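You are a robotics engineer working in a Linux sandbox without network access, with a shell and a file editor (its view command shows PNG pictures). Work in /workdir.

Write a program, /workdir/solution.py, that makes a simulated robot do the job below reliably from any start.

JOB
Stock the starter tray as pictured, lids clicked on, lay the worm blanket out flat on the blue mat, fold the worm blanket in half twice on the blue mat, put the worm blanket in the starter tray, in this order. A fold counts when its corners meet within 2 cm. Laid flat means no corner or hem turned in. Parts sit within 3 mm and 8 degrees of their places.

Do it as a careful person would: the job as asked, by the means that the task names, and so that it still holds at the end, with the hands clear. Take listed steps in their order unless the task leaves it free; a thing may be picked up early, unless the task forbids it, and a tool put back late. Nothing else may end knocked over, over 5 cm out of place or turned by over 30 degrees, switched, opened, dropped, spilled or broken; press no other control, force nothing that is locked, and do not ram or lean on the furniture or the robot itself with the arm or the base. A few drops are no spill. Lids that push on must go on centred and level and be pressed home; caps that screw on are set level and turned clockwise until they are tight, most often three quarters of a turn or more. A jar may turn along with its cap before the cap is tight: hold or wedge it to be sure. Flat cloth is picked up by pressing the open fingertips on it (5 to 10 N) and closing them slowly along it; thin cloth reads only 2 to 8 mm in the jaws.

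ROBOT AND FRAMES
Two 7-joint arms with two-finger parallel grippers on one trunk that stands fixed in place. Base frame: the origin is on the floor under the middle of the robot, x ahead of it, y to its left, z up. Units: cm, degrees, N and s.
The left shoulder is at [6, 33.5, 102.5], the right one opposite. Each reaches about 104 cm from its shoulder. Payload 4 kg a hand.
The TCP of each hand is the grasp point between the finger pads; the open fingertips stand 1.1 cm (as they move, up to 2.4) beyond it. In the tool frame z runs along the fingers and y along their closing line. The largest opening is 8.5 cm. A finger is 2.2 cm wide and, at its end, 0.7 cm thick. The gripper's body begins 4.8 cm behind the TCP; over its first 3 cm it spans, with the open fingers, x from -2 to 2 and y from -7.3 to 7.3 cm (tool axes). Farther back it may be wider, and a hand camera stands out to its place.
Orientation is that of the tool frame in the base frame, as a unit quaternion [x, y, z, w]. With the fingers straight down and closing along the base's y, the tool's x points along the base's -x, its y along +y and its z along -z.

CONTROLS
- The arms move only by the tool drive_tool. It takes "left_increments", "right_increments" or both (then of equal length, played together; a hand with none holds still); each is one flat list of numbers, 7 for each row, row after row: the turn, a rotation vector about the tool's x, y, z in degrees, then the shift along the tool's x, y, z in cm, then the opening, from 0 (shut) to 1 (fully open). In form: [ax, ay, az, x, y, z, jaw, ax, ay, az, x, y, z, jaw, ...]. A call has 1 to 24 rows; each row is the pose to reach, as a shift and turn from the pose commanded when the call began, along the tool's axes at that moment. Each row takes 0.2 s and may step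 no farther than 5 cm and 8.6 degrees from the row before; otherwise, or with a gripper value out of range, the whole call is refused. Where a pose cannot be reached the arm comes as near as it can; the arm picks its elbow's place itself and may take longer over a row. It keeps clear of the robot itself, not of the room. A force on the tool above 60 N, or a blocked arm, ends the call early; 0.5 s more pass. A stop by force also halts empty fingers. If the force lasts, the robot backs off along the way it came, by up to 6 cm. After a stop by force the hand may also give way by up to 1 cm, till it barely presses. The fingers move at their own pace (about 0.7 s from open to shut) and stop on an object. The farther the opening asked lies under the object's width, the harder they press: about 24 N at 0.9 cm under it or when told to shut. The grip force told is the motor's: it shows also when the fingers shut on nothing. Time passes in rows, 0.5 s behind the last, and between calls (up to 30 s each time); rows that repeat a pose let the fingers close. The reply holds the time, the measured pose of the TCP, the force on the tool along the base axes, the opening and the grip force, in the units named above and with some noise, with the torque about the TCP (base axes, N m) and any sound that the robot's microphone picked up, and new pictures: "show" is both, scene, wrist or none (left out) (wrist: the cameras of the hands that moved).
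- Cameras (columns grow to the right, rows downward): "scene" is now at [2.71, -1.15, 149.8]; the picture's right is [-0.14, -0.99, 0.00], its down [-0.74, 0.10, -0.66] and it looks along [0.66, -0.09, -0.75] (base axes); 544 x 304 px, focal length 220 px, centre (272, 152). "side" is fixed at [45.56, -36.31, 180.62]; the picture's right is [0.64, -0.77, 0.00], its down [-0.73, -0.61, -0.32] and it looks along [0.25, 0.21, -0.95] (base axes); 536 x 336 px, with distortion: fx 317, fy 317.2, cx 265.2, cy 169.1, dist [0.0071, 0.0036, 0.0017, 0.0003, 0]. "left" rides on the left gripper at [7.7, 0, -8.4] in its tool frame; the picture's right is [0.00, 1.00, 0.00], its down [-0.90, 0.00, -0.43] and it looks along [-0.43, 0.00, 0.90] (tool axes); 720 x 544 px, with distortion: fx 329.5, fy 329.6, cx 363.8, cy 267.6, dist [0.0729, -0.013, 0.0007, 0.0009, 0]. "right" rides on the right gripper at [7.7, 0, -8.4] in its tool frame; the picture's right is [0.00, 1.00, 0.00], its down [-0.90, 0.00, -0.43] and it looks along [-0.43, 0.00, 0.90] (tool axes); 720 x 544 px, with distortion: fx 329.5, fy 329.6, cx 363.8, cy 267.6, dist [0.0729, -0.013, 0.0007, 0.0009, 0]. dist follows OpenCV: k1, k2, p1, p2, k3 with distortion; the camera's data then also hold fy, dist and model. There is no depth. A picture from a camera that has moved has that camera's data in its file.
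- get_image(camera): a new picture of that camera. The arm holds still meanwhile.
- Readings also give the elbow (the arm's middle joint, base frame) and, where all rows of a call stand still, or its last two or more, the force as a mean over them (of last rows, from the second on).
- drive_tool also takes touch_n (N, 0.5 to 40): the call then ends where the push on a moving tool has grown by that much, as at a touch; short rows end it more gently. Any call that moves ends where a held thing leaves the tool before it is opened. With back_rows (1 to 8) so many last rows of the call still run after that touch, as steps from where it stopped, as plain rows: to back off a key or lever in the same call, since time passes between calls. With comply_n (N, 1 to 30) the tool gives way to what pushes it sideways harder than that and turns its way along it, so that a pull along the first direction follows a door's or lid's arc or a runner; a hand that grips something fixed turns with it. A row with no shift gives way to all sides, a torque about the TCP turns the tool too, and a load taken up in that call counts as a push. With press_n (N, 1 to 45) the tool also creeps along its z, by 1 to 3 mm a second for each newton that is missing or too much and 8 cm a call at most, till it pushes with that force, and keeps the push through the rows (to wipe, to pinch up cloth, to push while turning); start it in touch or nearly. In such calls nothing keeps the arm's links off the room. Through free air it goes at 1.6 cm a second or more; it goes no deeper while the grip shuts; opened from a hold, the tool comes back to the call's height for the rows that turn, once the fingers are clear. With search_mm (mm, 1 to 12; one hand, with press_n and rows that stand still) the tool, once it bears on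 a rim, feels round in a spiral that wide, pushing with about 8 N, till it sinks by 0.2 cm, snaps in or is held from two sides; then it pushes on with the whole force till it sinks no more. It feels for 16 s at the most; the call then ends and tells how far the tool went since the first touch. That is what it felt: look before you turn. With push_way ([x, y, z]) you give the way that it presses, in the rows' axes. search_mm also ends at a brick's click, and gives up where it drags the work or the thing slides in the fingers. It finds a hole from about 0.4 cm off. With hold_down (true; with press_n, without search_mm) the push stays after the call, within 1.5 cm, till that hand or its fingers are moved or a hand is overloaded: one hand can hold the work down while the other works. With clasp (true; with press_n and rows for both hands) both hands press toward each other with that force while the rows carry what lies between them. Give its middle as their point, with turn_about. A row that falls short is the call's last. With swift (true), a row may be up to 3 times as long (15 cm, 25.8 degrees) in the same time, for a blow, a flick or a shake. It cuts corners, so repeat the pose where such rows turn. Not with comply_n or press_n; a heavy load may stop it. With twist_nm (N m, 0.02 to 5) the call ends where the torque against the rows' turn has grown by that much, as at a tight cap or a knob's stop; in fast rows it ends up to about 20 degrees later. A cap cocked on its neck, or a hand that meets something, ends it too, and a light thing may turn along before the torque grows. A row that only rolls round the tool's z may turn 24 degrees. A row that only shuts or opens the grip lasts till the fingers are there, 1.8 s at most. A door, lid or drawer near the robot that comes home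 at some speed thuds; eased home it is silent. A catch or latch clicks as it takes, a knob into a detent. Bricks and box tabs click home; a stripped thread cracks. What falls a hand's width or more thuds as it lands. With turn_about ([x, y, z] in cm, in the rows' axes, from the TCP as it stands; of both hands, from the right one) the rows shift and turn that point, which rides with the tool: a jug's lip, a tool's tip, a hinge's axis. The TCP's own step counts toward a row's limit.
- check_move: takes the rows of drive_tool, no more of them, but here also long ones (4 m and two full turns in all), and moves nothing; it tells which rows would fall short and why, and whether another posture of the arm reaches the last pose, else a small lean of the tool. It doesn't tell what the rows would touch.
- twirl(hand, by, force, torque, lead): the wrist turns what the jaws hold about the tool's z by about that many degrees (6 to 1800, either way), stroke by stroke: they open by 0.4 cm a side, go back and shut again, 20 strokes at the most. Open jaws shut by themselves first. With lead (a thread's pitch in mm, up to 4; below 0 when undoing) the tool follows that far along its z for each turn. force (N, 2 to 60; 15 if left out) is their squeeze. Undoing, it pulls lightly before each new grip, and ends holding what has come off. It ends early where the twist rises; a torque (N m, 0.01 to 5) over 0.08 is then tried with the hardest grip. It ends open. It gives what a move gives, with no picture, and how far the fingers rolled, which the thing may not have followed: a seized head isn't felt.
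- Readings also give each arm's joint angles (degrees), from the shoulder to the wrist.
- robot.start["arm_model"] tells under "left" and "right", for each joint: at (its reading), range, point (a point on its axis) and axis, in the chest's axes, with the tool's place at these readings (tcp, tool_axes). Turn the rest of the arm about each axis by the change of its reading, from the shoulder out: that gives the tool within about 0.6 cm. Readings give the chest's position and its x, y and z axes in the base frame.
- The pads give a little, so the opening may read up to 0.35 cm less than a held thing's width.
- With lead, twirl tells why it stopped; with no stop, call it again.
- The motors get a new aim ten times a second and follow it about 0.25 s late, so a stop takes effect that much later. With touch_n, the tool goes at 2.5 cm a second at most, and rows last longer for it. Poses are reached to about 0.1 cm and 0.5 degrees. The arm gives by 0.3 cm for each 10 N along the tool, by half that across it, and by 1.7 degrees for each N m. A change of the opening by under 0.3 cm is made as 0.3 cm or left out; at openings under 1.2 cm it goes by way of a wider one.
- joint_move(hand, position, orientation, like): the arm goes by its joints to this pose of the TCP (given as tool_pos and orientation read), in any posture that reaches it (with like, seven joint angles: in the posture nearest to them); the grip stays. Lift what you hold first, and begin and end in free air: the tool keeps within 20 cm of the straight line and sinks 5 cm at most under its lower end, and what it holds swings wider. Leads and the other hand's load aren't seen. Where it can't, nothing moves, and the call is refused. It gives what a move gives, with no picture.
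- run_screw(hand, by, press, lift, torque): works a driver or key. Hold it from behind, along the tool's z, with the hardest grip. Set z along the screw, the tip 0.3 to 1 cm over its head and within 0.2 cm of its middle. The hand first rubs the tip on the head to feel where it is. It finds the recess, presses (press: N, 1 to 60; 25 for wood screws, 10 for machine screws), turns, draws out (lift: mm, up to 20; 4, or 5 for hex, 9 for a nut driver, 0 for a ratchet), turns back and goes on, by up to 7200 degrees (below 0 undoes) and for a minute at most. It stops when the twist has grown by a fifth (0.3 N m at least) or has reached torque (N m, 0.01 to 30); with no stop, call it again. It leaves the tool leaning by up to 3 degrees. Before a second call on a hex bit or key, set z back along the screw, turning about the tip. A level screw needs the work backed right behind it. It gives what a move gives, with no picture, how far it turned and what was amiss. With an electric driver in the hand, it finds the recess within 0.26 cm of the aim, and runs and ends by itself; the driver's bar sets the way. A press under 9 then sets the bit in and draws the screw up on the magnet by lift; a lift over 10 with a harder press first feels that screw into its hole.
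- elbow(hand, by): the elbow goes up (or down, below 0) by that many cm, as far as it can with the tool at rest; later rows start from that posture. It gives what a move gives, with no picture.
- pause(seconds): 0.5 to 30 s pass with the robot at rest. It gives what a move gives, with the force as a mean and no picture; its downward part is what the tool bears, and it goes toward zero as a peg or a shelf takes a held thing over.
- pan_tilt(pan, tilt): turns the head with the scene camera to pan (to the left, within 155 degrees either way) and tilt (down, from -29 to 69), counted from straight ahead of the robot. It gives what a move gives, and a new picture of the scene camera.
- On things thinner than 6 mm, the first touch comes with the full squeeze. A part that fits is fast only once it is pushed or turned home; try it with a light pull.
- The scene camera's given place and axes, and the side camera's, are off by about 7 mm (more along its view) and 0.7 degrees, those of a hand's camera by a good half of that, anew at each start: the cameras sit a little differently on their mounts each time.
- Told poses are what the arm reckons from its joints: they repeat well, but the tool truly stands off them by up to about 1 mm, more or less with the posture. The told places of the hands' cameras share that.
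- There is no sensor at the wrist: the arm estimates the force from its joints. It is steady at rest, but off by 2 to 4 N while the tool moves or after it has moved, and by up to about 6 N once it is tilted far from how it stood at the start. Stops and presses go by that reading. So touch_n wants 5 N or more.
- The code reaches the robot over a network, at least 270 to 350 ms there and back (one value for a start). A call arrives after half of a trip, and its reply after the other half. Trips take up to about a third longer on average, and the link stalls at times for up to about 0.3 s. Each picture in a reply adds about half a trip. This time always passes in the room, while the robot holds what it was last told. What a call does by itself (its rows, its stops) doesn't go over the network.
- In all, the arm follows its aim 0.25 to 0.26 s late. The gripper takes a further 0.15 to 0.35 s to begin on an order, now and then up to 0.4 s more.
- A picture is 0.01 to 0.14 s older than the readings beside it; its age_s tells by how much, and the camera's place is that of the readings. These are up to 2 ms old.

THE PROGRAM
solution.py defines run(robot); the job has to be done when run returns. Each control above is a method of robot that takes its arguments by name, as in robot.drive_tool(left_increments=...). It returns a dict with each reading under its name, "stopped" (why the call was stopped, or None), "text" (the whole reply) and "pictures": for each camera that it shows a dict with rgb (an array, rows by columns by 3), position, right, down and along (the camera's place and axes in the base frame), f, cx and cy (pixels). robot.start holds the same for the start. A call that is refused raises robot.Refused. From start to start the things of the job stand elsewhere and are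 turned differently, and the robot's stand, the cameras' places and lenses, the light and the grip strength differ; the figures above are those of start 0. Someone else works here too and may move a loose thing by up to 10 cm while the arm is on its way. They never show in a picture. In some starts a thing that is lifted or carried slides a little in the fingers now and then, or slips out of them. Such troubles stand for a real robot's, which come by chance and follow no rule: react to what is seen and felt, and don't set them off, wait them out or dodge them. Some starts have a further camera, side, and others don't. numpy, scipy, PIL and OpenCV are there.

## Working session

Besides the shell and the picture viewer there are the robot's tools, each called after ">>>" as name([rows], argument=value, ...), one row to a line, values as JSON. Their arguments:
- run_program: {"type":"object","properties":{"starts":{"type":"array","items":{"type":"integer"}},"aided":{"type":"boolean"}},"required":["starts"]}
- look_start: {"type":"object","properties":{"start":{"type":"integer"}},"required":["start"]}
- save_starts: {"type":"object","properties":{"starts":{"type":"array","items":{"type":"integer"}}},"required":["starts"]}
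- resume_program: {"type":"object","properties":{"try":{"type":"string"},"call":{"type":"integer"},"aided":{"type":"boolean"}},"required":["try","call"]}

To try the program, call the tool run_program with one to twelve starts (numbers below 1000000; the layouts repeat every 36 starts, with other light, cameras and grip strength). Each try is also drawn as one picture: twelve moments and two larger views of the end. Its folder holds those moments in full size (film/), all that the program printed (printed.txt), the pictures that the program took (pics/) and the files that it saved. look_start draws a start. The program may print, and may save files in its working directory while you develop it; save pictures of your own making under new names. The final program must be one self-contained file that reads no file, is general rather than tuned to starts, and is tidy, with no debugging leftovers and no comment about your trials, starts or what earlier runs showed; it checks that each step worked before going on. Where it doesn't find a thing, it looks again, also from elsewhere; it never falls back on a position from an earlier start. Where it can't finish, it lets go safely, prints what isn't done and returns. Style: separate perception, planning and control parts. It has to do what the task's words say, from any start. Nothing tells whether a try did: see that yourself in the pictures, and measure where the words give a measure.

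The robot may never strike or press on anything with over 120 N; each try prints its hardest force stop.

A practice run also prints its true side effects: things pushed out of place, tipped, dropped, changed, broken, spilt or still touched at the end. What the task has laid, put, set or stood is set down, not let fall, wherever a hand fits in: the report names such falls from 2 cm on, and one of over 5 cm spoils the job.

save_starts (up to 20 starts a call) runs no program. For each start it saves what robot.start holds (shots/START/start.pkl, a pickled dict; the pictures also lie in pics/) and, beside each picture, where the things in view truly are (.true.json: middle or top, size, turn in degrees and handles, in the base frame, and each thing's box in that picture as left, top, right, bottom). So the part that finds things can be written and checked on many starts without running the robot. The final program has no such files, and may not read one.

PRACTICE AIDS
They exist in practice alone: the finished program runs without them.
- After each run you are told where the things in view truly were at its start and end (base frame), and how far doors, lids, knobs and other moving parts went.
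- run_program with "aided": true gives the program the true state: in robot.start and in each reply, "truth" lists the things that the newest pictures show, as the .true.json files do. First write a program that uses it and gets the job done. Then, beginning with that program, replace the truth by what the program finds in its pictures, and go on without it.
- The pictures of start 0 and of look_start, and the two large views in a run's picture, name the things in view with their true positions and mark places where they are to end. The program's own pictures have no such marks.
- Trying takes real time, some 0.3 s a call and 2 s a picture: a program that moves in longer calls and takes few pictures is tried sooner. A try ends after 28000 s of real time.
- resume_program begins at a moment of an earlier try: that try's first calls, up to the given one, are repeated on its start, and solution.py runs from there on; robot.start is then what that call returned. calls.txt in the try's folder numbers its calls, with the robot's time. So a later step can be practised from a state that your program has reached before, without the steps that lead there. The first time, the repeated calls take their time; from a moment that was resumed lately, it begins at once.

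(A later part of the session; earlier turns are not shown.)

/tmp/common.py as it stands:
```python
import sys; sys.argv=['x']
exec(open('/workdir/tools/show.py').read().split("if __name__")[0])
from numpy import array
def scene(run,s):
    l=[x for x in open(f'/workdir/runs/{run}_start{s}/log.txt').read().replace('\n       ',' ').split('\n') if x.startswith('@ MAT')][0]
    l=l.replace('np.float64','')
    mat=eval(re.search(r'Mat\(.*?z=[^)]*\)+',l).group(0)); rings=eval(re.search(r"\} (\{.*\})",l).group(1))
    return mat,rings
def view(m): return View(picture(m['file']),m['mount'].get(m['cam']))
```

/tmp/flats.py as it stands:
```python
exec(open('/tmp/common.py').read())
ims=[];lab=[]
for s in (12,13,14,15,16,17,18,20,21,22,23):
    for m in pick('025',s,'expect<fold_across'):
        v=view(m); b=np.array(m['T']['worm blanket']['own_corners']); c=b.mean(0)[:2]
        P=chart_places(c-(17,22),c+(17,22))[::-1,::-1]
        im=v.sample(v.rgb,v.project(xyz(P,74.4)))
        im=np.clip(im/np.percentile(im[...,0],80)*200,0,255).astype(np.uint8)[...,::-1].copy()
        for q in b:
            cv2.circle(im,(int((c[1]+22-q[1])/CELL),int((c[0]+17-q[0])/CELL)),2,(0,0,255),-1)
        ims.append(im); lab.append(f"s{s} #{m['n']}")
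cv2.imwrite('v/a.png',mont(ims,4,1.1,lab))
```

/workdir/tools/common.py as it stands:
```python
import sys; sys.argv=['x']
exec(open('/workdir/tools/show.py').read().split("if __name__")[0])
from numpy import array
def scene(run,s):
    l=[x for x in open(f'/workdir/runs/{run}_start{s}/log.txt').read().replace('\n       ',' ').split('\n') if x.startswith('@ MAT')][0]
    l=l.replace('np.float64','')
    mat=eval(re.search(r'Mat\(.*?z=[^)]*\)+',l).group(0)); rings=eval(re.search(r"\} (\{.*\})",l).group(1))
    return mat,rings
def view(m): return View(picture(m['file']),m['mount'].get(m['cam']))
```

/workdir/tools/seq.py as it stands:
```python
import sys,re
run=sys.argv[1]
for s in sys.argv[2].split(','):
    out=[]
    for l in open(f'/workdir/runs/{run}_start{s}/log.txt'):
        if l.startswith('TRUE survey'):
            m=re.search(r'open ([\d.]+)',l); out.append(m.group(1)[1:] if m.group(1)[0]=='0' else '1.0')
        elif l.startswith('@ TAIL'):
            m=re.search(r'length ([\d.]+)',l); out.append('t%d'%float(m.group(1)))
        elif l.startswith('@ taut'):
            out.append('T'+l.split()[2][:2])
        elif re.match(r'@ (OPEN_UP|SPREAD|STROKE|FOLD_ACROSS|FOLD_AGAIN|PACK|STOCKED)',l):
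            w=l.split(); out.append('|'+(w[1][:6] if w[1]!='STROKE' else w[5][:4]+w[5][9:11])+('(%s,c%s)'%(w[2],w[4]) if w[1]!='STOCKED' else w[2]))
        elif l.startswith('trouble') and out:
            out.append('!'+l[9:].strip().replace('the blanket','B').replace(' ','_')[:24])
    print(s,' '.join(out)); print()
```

View /workdir/v/a.png

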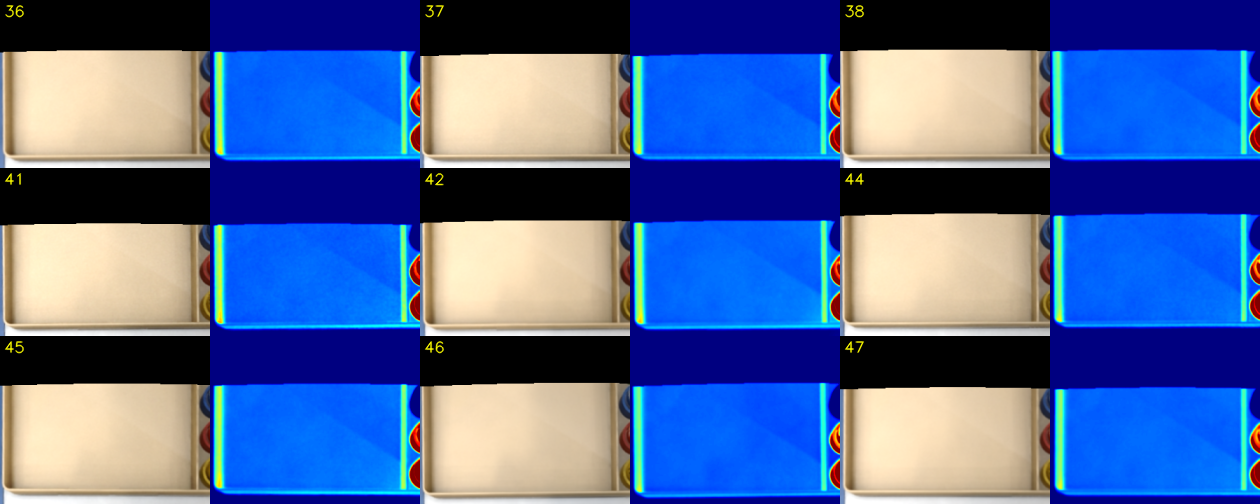

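```bash
cd /workdir; for s in 36 37 38 39 40 41 42 43 44 45 46 47; do echo == $s; grep -E "^@ (aim|held|SEEN|TAIL|taut)|^trouble" runs/030_start$s/log.txt | grep -A4 -B1 " middle " | cut -c1-170 | sed -E 's/skew.*mis/mis/'; done | head -230
```

```text
== 36
@ SEEN t1145 cover 0.264 len [15.8, 20.8, 16.0, 17.8] mis [19.4, 11.5, 3.2] at [76.3, -27.9] -0
@ aim r middle [ 80.4 -20. ] in 10 d0 yaw 10 op5.0
@ held l[ 51.4  31.9 101.3] w8.51 r[ 80.5 -20.   74.7] w0.59
trouble: the blanket's lowest point was not found
trouble: the blanket's lowest point was not found
trouble: the blanket's lowest point was not found
--
@ SEEN t1408 cover 0.146 len [12.2, 13.5, 14.1, 16.3] mis [23.7, 15.1, 5.0] at [62.1, 20.3] -26
@ aim r middle [60.8 19.2] in 44 d0 yaw 44 op5.0
== 37
@ SEEN t1048 cover 0.284 len [18.6, 20.5, 16.4, 18.4] mis [18.8, 10.9, 4.7] at [77.1, -27.4] -6
@ aim r middle [ 83.3 -20.1] in 10 d0 yaw 10 op5.0
@ held l[ 51.6  32.  101.4] w8.53 r[ 83.4 -20.1  74.8] w0.75
trouble: the blanket's lowest point was not found
trouble: the blanket's lowest point was not found
trouble: the blanket's lowest point was not found
@ SEEN t1136 cover 0.184 len [19.2, 15.4, 15.2, 17.1] mis [21.8, 12.1, 6.0] at [61.8, -6.5] 7
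@ aim r middle [64.6 -4.1] in 27 d0 yaw 27 op5.0
@ held l[ 51.6  32.  101.4] w8.53 r[64.7 -4.1 74.8] w0.68
trouble: the blanket's lowest point was not found
trouble: the blanket's lowest point was not found
trouble: the blanket's lowest point was not found
--
@ SEEN t1410 cover 0.237 len [18.9, 17.5, 17.2, 14.1] mis [23.1, 10.1, 5.0] at [61.7, 22.5] -22
@ aim r middle [57.5 20.8] in 47 d0 yaw 47 op5.0
@ held l[ 51.6  32.  101.3] w8.53 r[57.6 20.7 74.9] w0.61
trouble: the blanket's lowest point was not found
== 38
@ SEEN t1231 cover 0.258 len [13.7, 18.5, 14.7, 18.9] mis [18.7, 13.6, 0.8] at [77.1, -27.9] -9
@ aim r middle [ 82.2 -21.5] in 9 d0 yaw 9 op5.0
@ held l[ 51.6  31.9 101.3] w8.52 r[ 82.4 -21.7  75. ] w0.69
trouble: the blanket's lowest point was not found
trouble: the blanket's lowest point was not found
trouble: the blanket's lowest point was not found
== 39
@ SEEN t1182 cover 0.248 len [18.4, 20.2, 17.8, 17.4] mis [19.8, 9.5, 6.4] at [76.4, -28.9] 0
@ aim r middle [ 77.2 -21.8] in 9 d0 yaw 9 op5.0
@ held l[ 51.7  31.9 101.4] w8.48 r[ 77.7 -21.9  74.9] w0.79
@ TAIL right [64.2  1.2] flaw 7.7 length 39.3 l[ 55.1  19.4 101.5] w8.48 r[ 62.  -17.1 102.2] w0.23
@ aim l tip [64.2  1.2] in -70 d2.8 yaw -70 op4.6
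@ held l[63.4 -0.8 74.8] w0.23 r[ 62.  -17.1 102.2] w0.23
--
@ SEEN t1396 cover 0.532 len [14.2, 45.5, 22.9, 52.2] mis [16.7, 33.7, 33.7] at [58.3, 2.5] -3
@ aim r middle [64.1 -4. ] in 27 d0 yaw 27 op5.0
@ held l[ 51.6  32.1 101.4] w8.48 r[64.1 -4.1 74.7] w0.23
@ TAIL right [61.5 11.6] flaw 6.4 length 35.7 l[ 55.2  19.4 101.5] w8.48 r[ 62.  -17.1  88.2] w0.23
@ aim l tip [61.5 11.6] in -82 d2.8 yaw -82 op4.6
@ held l[61.5  9.1 74.6] w0.29 r[ 62.  -17.1  88.2] w0.23
== 40
@ SEEN t1391 cover 0.518 len [27.4, 19.5, 27.2, 18.9] mis [18.3, 1.1, 13.5] at [69.3, 7.5] 0
@ aim l middle [81.  14.2] in -14 d0 yaw -14 op5.0
@ held l[81.  14.1 74.4] w0.34 r[ 51.6 -22.  101.5] w8.51
@ TAIL left [53.1  9.9] flaw 2.3 length 25.2 l[62.1 28.1 88.1] w0.3 r[ 55.1  -8.4 101.7] w8.51
@ aim r tip [53.1  9.9] in 57 d2.8 yaw 57 op4.6
@ held l[62.1 28.1 88.1] w0.3 r[54.4 11.8 74.9] w0.42
== 41
@ SEEN t1231 cover 0.265 len [14.9, 19.0, 17.4, 20.8] mis [18.2, 12.4, 3.8] at [76.2, -29.1] -7
@ aim r middle [ 80.3 -22.3] in 9 d0 yaw 9 op5.0
@ held l[ 51.5  31.9 101.3] w8.51 r[ 80.2 -22.4  74.8] w0.26
trouble: the blanket's lowest point was not found
trouble: the blanket's lowest point was not found
trouble: the blanket's lowest point was not found
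@ SEEN t1320 cover 0.173 len [13.6, 19.6, 19.1, 13.7] mis [23.5, 13.7, 10.7] at [60.8, -7.0] -1
@ aim r middle [60.9 -6.3] in 26 d0 yaw 26 op5.0
@ held l[ 51.6  32.  101.3] w8.51 r[60.9 -6.3 75. ] w0.79
trouble: the blanket's lowest point was not found
trouble: the blanket's lowest point was not found
trouble: the blanket's lowest point was not found
== 42
@ SEEN t770 cover 0.262 len [14.0, 18.7, 14.6, 18.8] mis [18.5, 13.3, 1.5] at [75.7, -26.8] -1
@ aim r middle [ 80.3 -19.8] in 10 d0 yaw 10 op5.0
@ held l[ 51.7  32.  101.5] w8.53 r[ 80.3 -19.7  74.9] w0.43
trouble: the blanket's lowest point was not found
trouble: the blanket's lowest point was not found
trouble: the blanket's lowest point was not found
--
@ SEEN t954 cover 0.160 len [13.3, 17.4, 15.1, 13.4] mis [23.8, 14.0, 5.2] at [61.6, 22.3] -40
@ aim r middle [60.  18.3] in 44 d0 yaw 44 op5.0
@ held l[ 51.5  32.  101.3] w8.53 r[60.  18.5 74.9] w0.65
trouble: the blanket's lowest point was not found
trouble: the blanket's lowest point was not found
trouble: the blanket's lowest point was not found
--
@ SEEN t1218 cover 0.151 len [13.4, 15.3, 11.7, 10.6] mis [26.6, 15.6, 7.9] at [65.9, 16.3] -30
@ aim r middle [69.1 15.9] in 38 d0 yaw 38 op5.0
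@ held l[ 51.5  31.8 101.3] w8.53 r[69.1 16.  75. ] w0.4
trouble: the blanket's lowest point was not found
trouble: the blanket's lowest point was not found
trouble: the blanket's lowest point was not found
== 43
@ SEEN t1298 cover 0.258 len [16.2, 19.2, 15.4, 18.1] mis [19.1, 11.9, 2.9] at [76.6, -27.6] -2
@ aim r middle [ 82.  -20.2] in 10 d0 yaw 10 op5.0
@ held l[ 51.6  32.  101.4] w8.52 r[ 82.1 -20.2  74.8] w0.24
@ TAIL right [62.9  1.9] flaw 2.6 length 26.2 l[ 55.   19.4 101.5] w8.52 r[ 61.8 -17.3  88.3] w0.24
@ aim l tip [62.9  1.9] in -100 d2.8 yaw -100 op4.6
@ held l[62.4 -0.4 74.6] w0.32 r[ 61.8 -17.2  88.4] w0.24
--
@ SEEN t1525 cover 0.220 len [13.2, 26.2, 12.5, 26.0] mis [14.7, 14.8, 7.7] at [65.2, 7.6] 16
@ aim r middle [66.2 11.6] in 37 d0 yaw 37 op5.0
@ held l[ 51.6  32.  101.5] w8.47 r[66.2 11.6 74.7] w0.32
trouble: the blanket's lowest point was not found
trouble: the blanket's lowest point was not found
== 44
@ SEEN t873 cover 0.265 len [16.0, 18.1, 15.5, 19.5] mis [19.1, 11.8, 2.6] at [76.4, -27.2] -0
@ aim r middle [ 80.3 -19.9] in 10 d0 yaw 10 op5.0
@ held l[ 51.5  32.1 101.4] w8.52 r[ 80.2 -19.9  74.8] w0.65
trouble: the blanket's lowest point was not found
trouble: the blanket's lowest point was not found
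trouble: the blanket's lowest point was not found
@ SEEN t963 cover 0.206 len [13.3, 18.6, 17.5, 13.4] mis [23.8, 14.0, 5.1] at [61.9, -6.2] -14
@ aim r middle [65.2 -8.1] in 23 d0 yaw 23 op5.0
@ held l[ 51.6  31.8 101.3] w8.52 r[65.2 -8.1 74.7] w0.53
trouble: the blanket's lowest point was not found
trouble: the blanket's lowest point was not found
trouble: the blanket's lowest point was not found
== 45
@ SEEN t690 cover 0.255 len [15.2, 17.7, 14.9, 18.6] mis [19.5, 12.4, 1.8] at [75.4, -27.3] 0
@ aim r middle [ 80.1 -20.6] in 10 d0 yaw 10 op5.0
@ held l[ 51.6  32.  101.4] w8.53 r[ 80.1 -20.5  74.8] w0.92
@ TAIL right [63.2  6.4] flaw 10.2 length 44.6 l[ 55.2  19.5 101.6] w8.53 r[ 62.  -17.1 102.2] w0.28
@ aim l tip [63.2  6.4] in -87 d2.8 yaw -87 op4.6
@ held l[63.3  3.7 74.6] w0.32 r[ 62.  -17.1 102.2] w0.28
== 46
@ SEEN t550 cover 0.556 len [22.3, 42.2, 17.5, 38.9] mis [14.2, 23.7, 23.7] at [60.7, 5.4] -0
@ aim r middle [66.  -0.8] in 29 d0 yaw 29 op5.0
@ held l[ 51.7  32.1 101.4] w8.48 r[65.9 -0.9 74.6] w0.28
@ TAIL right [56.2  2.2] flaw 6.7 length 26.3 l[ 54.9  19.4 101.5] w8.48 r[ 62.  -17.1  88.3] w0.28
@ aim l tip [56.2  2.2] in -77 d2.8 yaw -77 op4.6
@ held l[56.6  1.2 74.4] w0.25 r[ 62.  -17.1  88.3] w0.28
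--
@ SEEN t1103 cover 0.269 len [15.7, 18.5, 15.8, 18.5] mis [18.7, 11.6, 2.1] at [76.2, -27.2] 0
@ aim r middle [ 81.7 -20. ] in 10 d0 yaw 10 op5.0
@ held l[ 51.5  31.9 101.3] w8.51 r[ 81.7 -20.   75.1] w0.64
trouble: the blanket's lowest point was not found
trouble: the blanket's lowest point was not found
trouble: the blanket's lowest point was not found
--
@ SEEN t1282 cover 0.167 len [14.7, 17.0, 19.3, 12.2] mis [25.0, 12.6, 9.0] at [61.4, 22.3] 3
@ aim r middle [58.  22.3] in 47 d0 yaw 47 op5.0
@ held l[ 51.6  32.1 101.4] w8.51 r[58.  22.3 75. ] w0.56
trouble: the blanket's lowest point was not found
trouble: the blanket's lowest point was not found
trouble: the blanket's lowest point was not found
== 47
@ SEEN t848 cover 0.442 len [14.1, 27.4, 22.7, 34.0] mis [13.1, 15.5, 15.5] at [71.0, 5.9] -17
@ aim r middle [68.   5.1] in 32 d0 yaw 32 op5.0
@ held l[ 51.5  31.9 101.3] w8.53 r[67.9  5.  74.5] w0.37
trouble: the blanket's lowest point was not found
trouble: the blanket's lowest point was not found
trouble: the blanket's lowest point was not found
```

```bash
cd /workdir; python tools/seq.py 030 36,37,38,39,40,41,42,43,44,45,46,47 | sed -E 's/\(t([0-9]+),c[0-9]+\)/\1/g'
```

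```text
36 |STOCKEt276 .23 |OPEN_U291 t37 T40 .46 |OPEN_U384 t43 T40 .55 |SPREAD465 T31 .77 |SPREAD532 T31 .83 |SPREAD585 !stopped_in_row_2_(left_h T31 .84 |wipe634 .89 |wipe651 .9 |wipe666 .92 |gath682 .84 |wipe699 .9 |wipe716 .93 |wipe734 .94 |wipe750 .96 |unro_u766 .91 |SPREAD781 T33 .91 |wipe832 .91 |wipe850 .95 |unro_u867 .91 |wipe881 .96 |wipe897 .98 |unro_u914 .92 |wipe928 .94 |wipe945 1.0 |FOLD_A961 1.0 |FOLD_A1000 .51 |PACK1063 .25 |dres1074 .26 .26 !B_does_not_lie_as_it_sho .26 .26 |OPEN_U1145 !B's_lowest_point_was_not !B's_lowest_point_was_not !B's_lowest_point_was_not .15 |OPEN_U1230 !B's_lowest_point_was_not !B's_lowest_point_was_not !B's_lowest_point_was_not .14 |OPEN_U1321 !B's_lowest_point_was_not !B's_lowest_point_was_not !B's_lowest_point_was_not .15 |OPEN_U1408

37 |STOCKEt273 .25 |OPEN_U288 t36 t45 T40 .56 |SPREAD404 T34 .81 |SPREAD454 T31 .86 |wipe508 .88 |wipe524 .9 |wipe541 .9 |wipe557 .92 |wipe575 .93 |unro_u592 .89 |wipe605 .94 |wipe623 .91 |wipe639 .95 |unro_u655 .92 |SPREAD669 T32 .88 |wipe721 .88 |wipe737 .92 |wipe755 .98 |wipe771 1.0 |unro_o787 .98 |FOLD_A800 .98 !stopped_in_row_6_(right_ |FOLD_A843 .51 |dres848 .5 |PACK925 .26 |dres937 .26 .27 |dres993 .27 |dres1004 .27 |dres1017 .28 !B_does_not_lie_as_it_sho .28 .28 |OPEN_U1048 !B's_lowest_point_was_not !B's_lowest_point_was_not !B's_lowest_point_was_not .19 |OPEN_U1136 !B's_lowest_point_was_not !B's_lowest_point_was_not !B's_lowest_point_was_not .2 |OPEN_U1225 !B's_lowest_point_was_not !B's_lowest_point_was_not !B's_lowest_point_was_not .19 |OPEN_U1316 !B's_lowest_point_was_not !B's_lowest_point_was_not !B's_lowest_point_was_not .22 |OPEN_U1410 !B's_lowest_point_was_not

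38 |STOCKEt300 .23 |OPEN_U315 t33 t38 T33 t36 T33 t39 T33 !two_opposite_corners_wer .24 |OPEN_U558 t32 t42 T38 t37 T40 .49 |SPREAD744 T31 .68 |SPREAD806 T35 .93 |wipe872 .97 |FOLD_A889 .97 |FOLD_A928 .52 |dres933 .5 |dres946 .5 !the_lower_layer_was_not_ |FOLD_A1021 .5 |dres1024 .5 |dres1037 .5 |dres1050 .5 |PACK1128 .26 |dres1140 .26 .26 |dres1193 .26 .26 .26 |OPEN_U1231 !B's_lowest_point_was_not !B's_lowest_point_was_not !B's_lowest_point_was_not .22 |OPEN_U1320

39 .23 |OPEN_U266 t36 t39 T23 t44 T40 .56 |SPREAD433 T35 .86 |SPREAD491 !B_is_not_where_it_was_se .86 |wipe509 .89 |wipe524 .9 |wipe541 .91 |wipe556 .92 |wipe573 .93 |wipe590 .92 |gath607 .85 |wipe624 .92 |wipe644 .95 |wipe660 .96 |SPREAD675 T35 .95 |wipe733 .98 |unro_u748 .97 |wipe766 .99 |unro_u782 .97 |wipe799 .99 |unro_u815 .96 |wipe834 .99 |unro_u851 .93 |wipe871 .98 |unro_u889 .95 |SPREAD907 T33 .95 |wipe962 .99 |FOLD_A979 .99 |FOLD_A1018 .51 |dres1022 .51 |dres1034 .5 |PACK1100 .27 |dres1111 .26 .24 !B_does_not_lie_as_it_sho .24 .24 |OPEN_U1182 t39 T34 t39 !B_is_not_where_it_was_se t39 T36 t40 T39 .51 |OPEN_U1396 t35 t43 T40 .5 |SPREAD1518 T35

40 |STOCKEt305 .22 |OPEN_U323 t40 T39 .57 |SPREAD402 T32 .77 |SPREAD452 T35 .83 |wipe508 .88 |wipe526 .94 |wipe541 .94 |wipe559 .95 |gath575 .88 |wipe591 .96 |wipe606 .95 |wipe625 .95 |gath642 .89 |wipe659 .95 |SPREAD676 !stopped_in_row_3_(left_h .63 |OPEN_U719 t34 t43 T40 .5 |SPREAD857 T31 .84 |SPREAD919 T32 .82 |wipe975 .92 |wipe992 .93 |wipe1006 .96 |wipe1023 .99 |unro_u1039 .96 |wipe1058 1.0 |unro_o1075 .96 |wipe1087 1.0 |unro_o1104 .98 |wipe1117 .99 |SPREAD1135 !the_fingers_did_not_catc .95 |SPREAD1173 T32 .9 |wipe1226 .97 |FOLD_A1242 .97 |FOLD_A1280 .49 |dres1285 .49 |dres1298 .48 |dres1311 .51 |dres1322 .5 |dres1335 .53 |dres1349 .52 |dres1367 !the_corners_of_the_fold_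 .51 |OPEN_U1391 t25 t31

41 |STOCKEt311 .23 |OPEN_U326 t37 T40 .52 |SPREAD404 T35 .83 |SPREAD458 !stopped_in_row_5_(left_h !the_fingers_did_not_catc .82 |wipe495 .9 |wipe512 .88 |wipe529 .91 |wipe547 .89 |wipe564 .92 |wipe582 .91 |wipe598 .91 |unro_u617 .9 |wipe631 .92 |wipe646 .9 |SPREAD664 T33 .82 |wipe718 .88 |wipe737 .9 |wipe756 .91 |wipe773 .94 |wipe791 .95 |wipe809 .98 |wipe826 .98 |unro_u843 .94 |wipe856 .97 |wipe873 .97 |SPREAD890 T35 .95 |wipe942 1.0 |FOLD_A959 1.0 |FOLD_A996 .5 |dres1001 .49 |dres1014 .5 |dres1026 .5 |PACK1101 .26 |dres1113 .25 .25 |dres1171 .26 |dres1184 .26 |dres1198 .26 !B_does_not_lie_as_it_sho .26 .26 |OPEN_U1231 !B's_lowest_point_was_not !B's_lowest_point_was_not !B's_lowest_point_was_not .21 |OPEN_U1320 !B's_lowest_point_was_not !B's_lowest_point_was_not !B's_lowest_point_was_not .17 |OPEN_U1410 !B's_lowest_point_was_not !B's_lowest_point_was_not !B's_lowest_point_was_not .16 |OPEN_U1502 !B's_lowest_point_was_not

42 |STOCKEt275 .23 |OPEN_U291 t41 T40 .53 |SPREAD366 T31 .78 |SPREAD416 T35 .8 |wipe464 .91 |wipe479 .98 |unro_u498 .92 |wipe512 .98 |wipe528 .99 |FOLD_A544 .99 |FOLD_A589 .5 |PACK652 .25 .27 |dres706 .27 |dres717 .27 |dres729 .27 .27 .27 |OPEN_U770 !B's_lowest_point_was_not !B's_lowest_point_was_not !B's_lowest_point_was_not .21 |OPEN_U863 !B's_lowest_point_was_not !B's_lowest_point_was_not !B's_lowest_point_was_not .17 |OPEN_U954 !B's_lowest_point_was_not !B's_lowest_point_was_not !B's_lowest_point_was_not .14 |OPEN_U1041 !B's_lowest_point_was_not !B's_lowest_point_was_not !B's_lowest_point_was_not .17 |OPEN_U1127 !B's_lowest_point_was_not !B's_lowest_point_was_not !B's_lowest_point_was_not .16 |OPEN_U1218 !B's_lowest_point_was_not !B's_lowest_point_was_not !B's_lowest_point_was_not

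43 .24 |OPEN_U896 t32 t46 T40 .56 |SPREAD1022 T35 .94 |wipe1079 1.0 |FOLD_A1096 1.0 |FOLD_A1130 .52 |dres1135 .51 |dres1149 .5 |PACK1225 .26 .26 !B_does_not_lie_as_it_sho .26 .26 |OPEN_U1298 t26 t32 t30 t31 !two_opposite_corners_wer .23 |OPEN_U1525 !B's_lowest_point_was_not !B's_lowest_point_was_not

44 |STOCKEt324 .2 |OPEN_U341 t40 T40 .56 |SPREAD421 T32 .82 |SPREAD474 !stopped_in_row_3_(left_h T35 .86 |wipe526 .93 |wipe541 .99 |wipe559 .98 |wipe574 .99 |unro_u591 .97 |wipe609 1.0 |FOLD_A624 1.0 |FOLD_A664 .5 |PACK733 .26 |dres746 .26 |dres759 .25 .26 |dres815 .27 |dres826 .26 |dres839 .26 !B_does_not_lie_as_it_sho .26 .26 |OPEN_U873 !B's_lowest_point_was_not !B's_lowest_point_was_not !B's_lowest_point_was_not .21 |OPEN_U963 !B's_lowest_point_was_not !B's_lowest_point_was_not !B's_lowest_point_was_not .18 |OPEN_U1060 t22 t41 T40 .56 |OPEN_U1196 t48 T34 t46 T40 .54 |SPREAD1319 !stopped_in_row_4_(left_h T33 .89 |wipe1372 .98 |unro_u1389 .95 |wipe1402 .98 |wipe1416 1.0 |FOLD_A1435 1.0 |FOLD_A1472 .5

45 |STOCKEt270 .23 |OPEN_U285 t38 T40 .51 |SPREAD359 T35 .93 |wipe414 .99 |unro_u431 .94 |wipe448 1.0 |FOLD_A468 1.0 |FOLD_A510 .5 |dres515 .53 |dres527 .51 |PACK604 .24 .25 |dres656 .25 .25 .25 |OPEN_U690 t44 T40 .53 |SPREAD763 !stopped_in_row_1_(left_h T32 .89 |wipe834 .96 |wipe851 .99 |unro_u869 .97 |wipe887 .99 |unro_o902 .97 |wipe920 .98 |unro_u936 .96 |wipe954 .98 |unro_u974 .97 |wipe994 .98 |SPREAD1009 T35 .9 |wipe1062 .97 |wipe1077 1.0 |unro_u1096 .97 |wipe1116 1.0 |FOLD_A1130 1.0 |FOLD_A1170 .51 |PACK1238 .26 |dres1250 .28 !B_does_not_lie_as_it_sho .28 |OPEN_U1273 t24 t47 T40 .57 |SPREAD1400 !stopped_in_row_2_(right_ T35 .91 |wipe1455 .99 |unro_u1472 .95 |SPREAD1490 T35 .88 |wipe1548 .98 |unro_u1564 .95 |wipe1581 1.0 |unro_u1599 .96 |wipe1616 1.0 |FOLD_A1632 1.0 |FOLD_A1673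 .51

46 |STOCKEt276 .25 |OPEN_U295 t26 t36 t47 T40 .55 |OPEN_U466 t44 T40 .56 |OPEN_U550 t26 t46 T40 .55 |SPREAD689 T32 .8 |SPREAD751 T35 .88 |wipe801 .95 |wipe817 .99 |wipe834 .99 |wipe850 .99 |FOLD_A869 .99 |FOLD_A909 .5 |PACK973 .26 |dres985 .25 .26 |dres1039 .26 |dres1051 .26 |dres1063 .25 .25 .25 |OPEN_U1103 !B's_lowest_point_was_not !B's_lowest_point_was_not !B's_lowest_point_was_not .2 |OPEN_U1196 !B's_lowest_point_was_not !B's_lowest_point_was_not !B's_lowest_point_was_not .17 |OPEN_U1282 !B's_lowest_point_was_not !B's_lowest_point_was_not !B's_lowest_point_was_not .18 |OPEN_U1369 t35

47 |STOCKEt283 .24 |OPEN_U299 !B's_lowest_point_was_not !B's_lowest_point_was_not !B's_lowest_point_was_not .21 |OPEN_U384 t40 T37 t42 T40 .53 |SPREAD516 T35 .84 |SPREAD584 T31 .86 |wipe636 .94 |wipe652 .98 |wipe670 .96 |wipe684 .99 |unro_o702 .98 |wipe722 .99 |unro_o740 .98 |wipe758 .97 |wipe776 .98 |unro_o792 .96 |SPREAD809 !stopped_in_row_11_(left_ .45 |OPEN_U848 !B's_lowest_point_was_not !B's_lowest_point_was_not !B's_lowest_point_was_not .19 |OPEN_U948 t31 t41 T36 t36 T34 t38 T35 !two_opposite_corners_wer .18 |OPEN_U1193 t33 t34 t37 T40 .5 |SPREAD1372
```

```bash
cd /workdir; cat tools/flats.py; python tools/flats.py 030 36,37 0.76 1.1 7 0.5
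```

```text
# flats.py RUN starts lo hi [cols scale] -> charts of surveys in sequence with true corners
import sys; ARG=sys.argv[1:]
exec(open('/workdir/tools/common.py').read())
def events(run,s):
    ev=[]
    for l in open(f'/workdir/runs/{run}_start{s}/log.txt'):
        m=re.match(r'@ (OPEN_UP|SPREAD|WIPE|FOLD_ACROSS|FOLD_AGAIN|PACK|STROKE|DRESS|TOW) t\d+ call (\d+) ?(.*)',l)
        if m: ev.append([int(m.group(2)),m.group(1)[:2]+(' '+m.group(3).strip()[:2] if m.group(1)=='SPREAD' else (' far' if '[ ' in m.group(3)[:9] else ' near') if m.group(1)=='WIPE' else ' '+m.group(3)[:4]+m.group(3)[9:11] if m.group(1)=='STROKE' else '')])
        if l.startswith('@ taut') and ev: ev[-1][1]+=' T'+l.split()[2][:2]
    return ev
def chart(m,c=(70,9.5),half=(19,23),gain=500):
    v=view(m); c=np.array(c); P=chart_places(c-half,c+half)[::-1,::-1]
    rgb=v.sample(v.rgb,v.project(xyz(P,74.6))); g=np.log(rgb.mean(-1)+.01).astype(np.float32)
    hp=cv2.GaussianBlur(g,(0,0),0.8)-cv2.GaussianBlur(g,(0,0),4)
    im=np.clip(rgb[...,::-1]*150/np.percentile(rgb,70)*0.8+gain*hp[...,None],0,255).astype(np.uint8).copy()
    b=m['T'].get('worm blanket')
    for q in (b['own_corners'] if b else []):
        cv2.circle(im,(int((c[1]+half[1]-q[1])/CELL),int((c[0]+half[0]-q[0])/CELL)),4,(0,0,255) if q[2]>74.45 else (0,255,0),-1)
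    return im
if __name__=='__main__':
    run=ARG[0]; ims=[];lab=[]
    for s in ARG[1].split(','):
        ev=events(run,s)
        for m in pick(run,s,'survey.*lay_flat'):
            b=m['T'].get('worm blanket')
            if b and float(ARG[2])<=b['lies_open']<=float(ARG[3]):
                ims.append(chart(m)); lab.append(f"s{s}#{m['n']} {b['lies_open']} "+([e[1] for e in ev if e[0]<m['n']] or [''])[-1])
    k=int(ARG[6]) if len(ARG)>6 else 0; n=int(ARG[7]) if len(ARG)>7 else 30
    print(len(ims)); cv2.imwrite('v/a.png',mont(ims[k:k+n],int(ARG[4]),float(ARG[5]),lab[k:k+n]))
39
```

View /workdir/v/a.png

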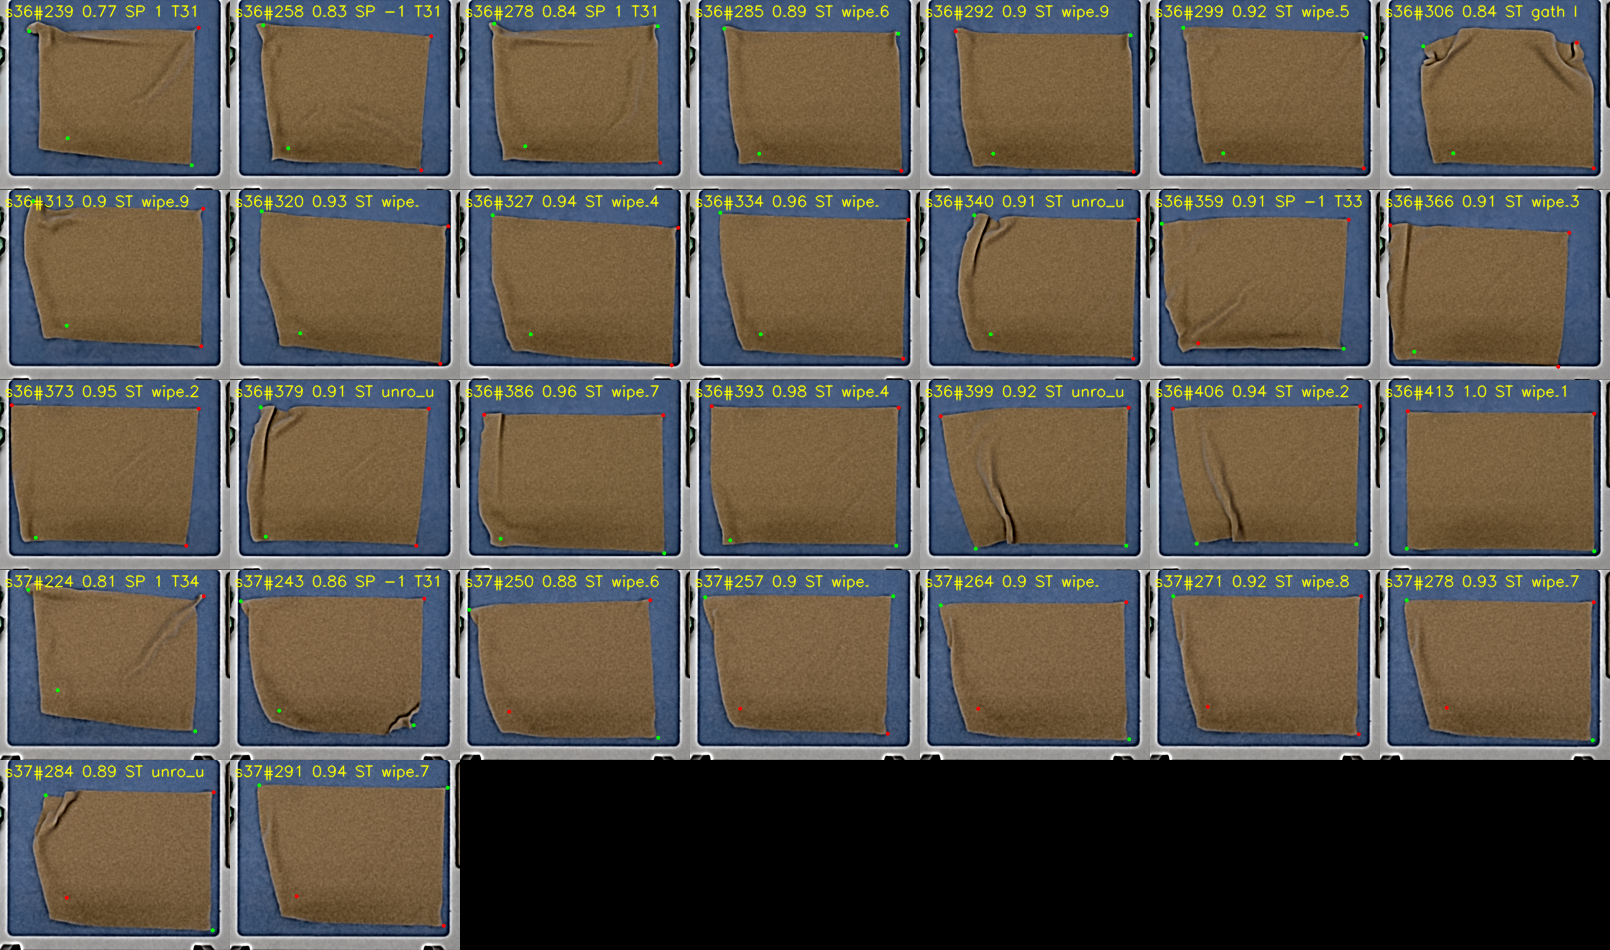

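```bash
cd /workdir; python tools/flats.py 030 39,40,41 0.76 1.1 9 0.42 0 72
```

```text
77
```

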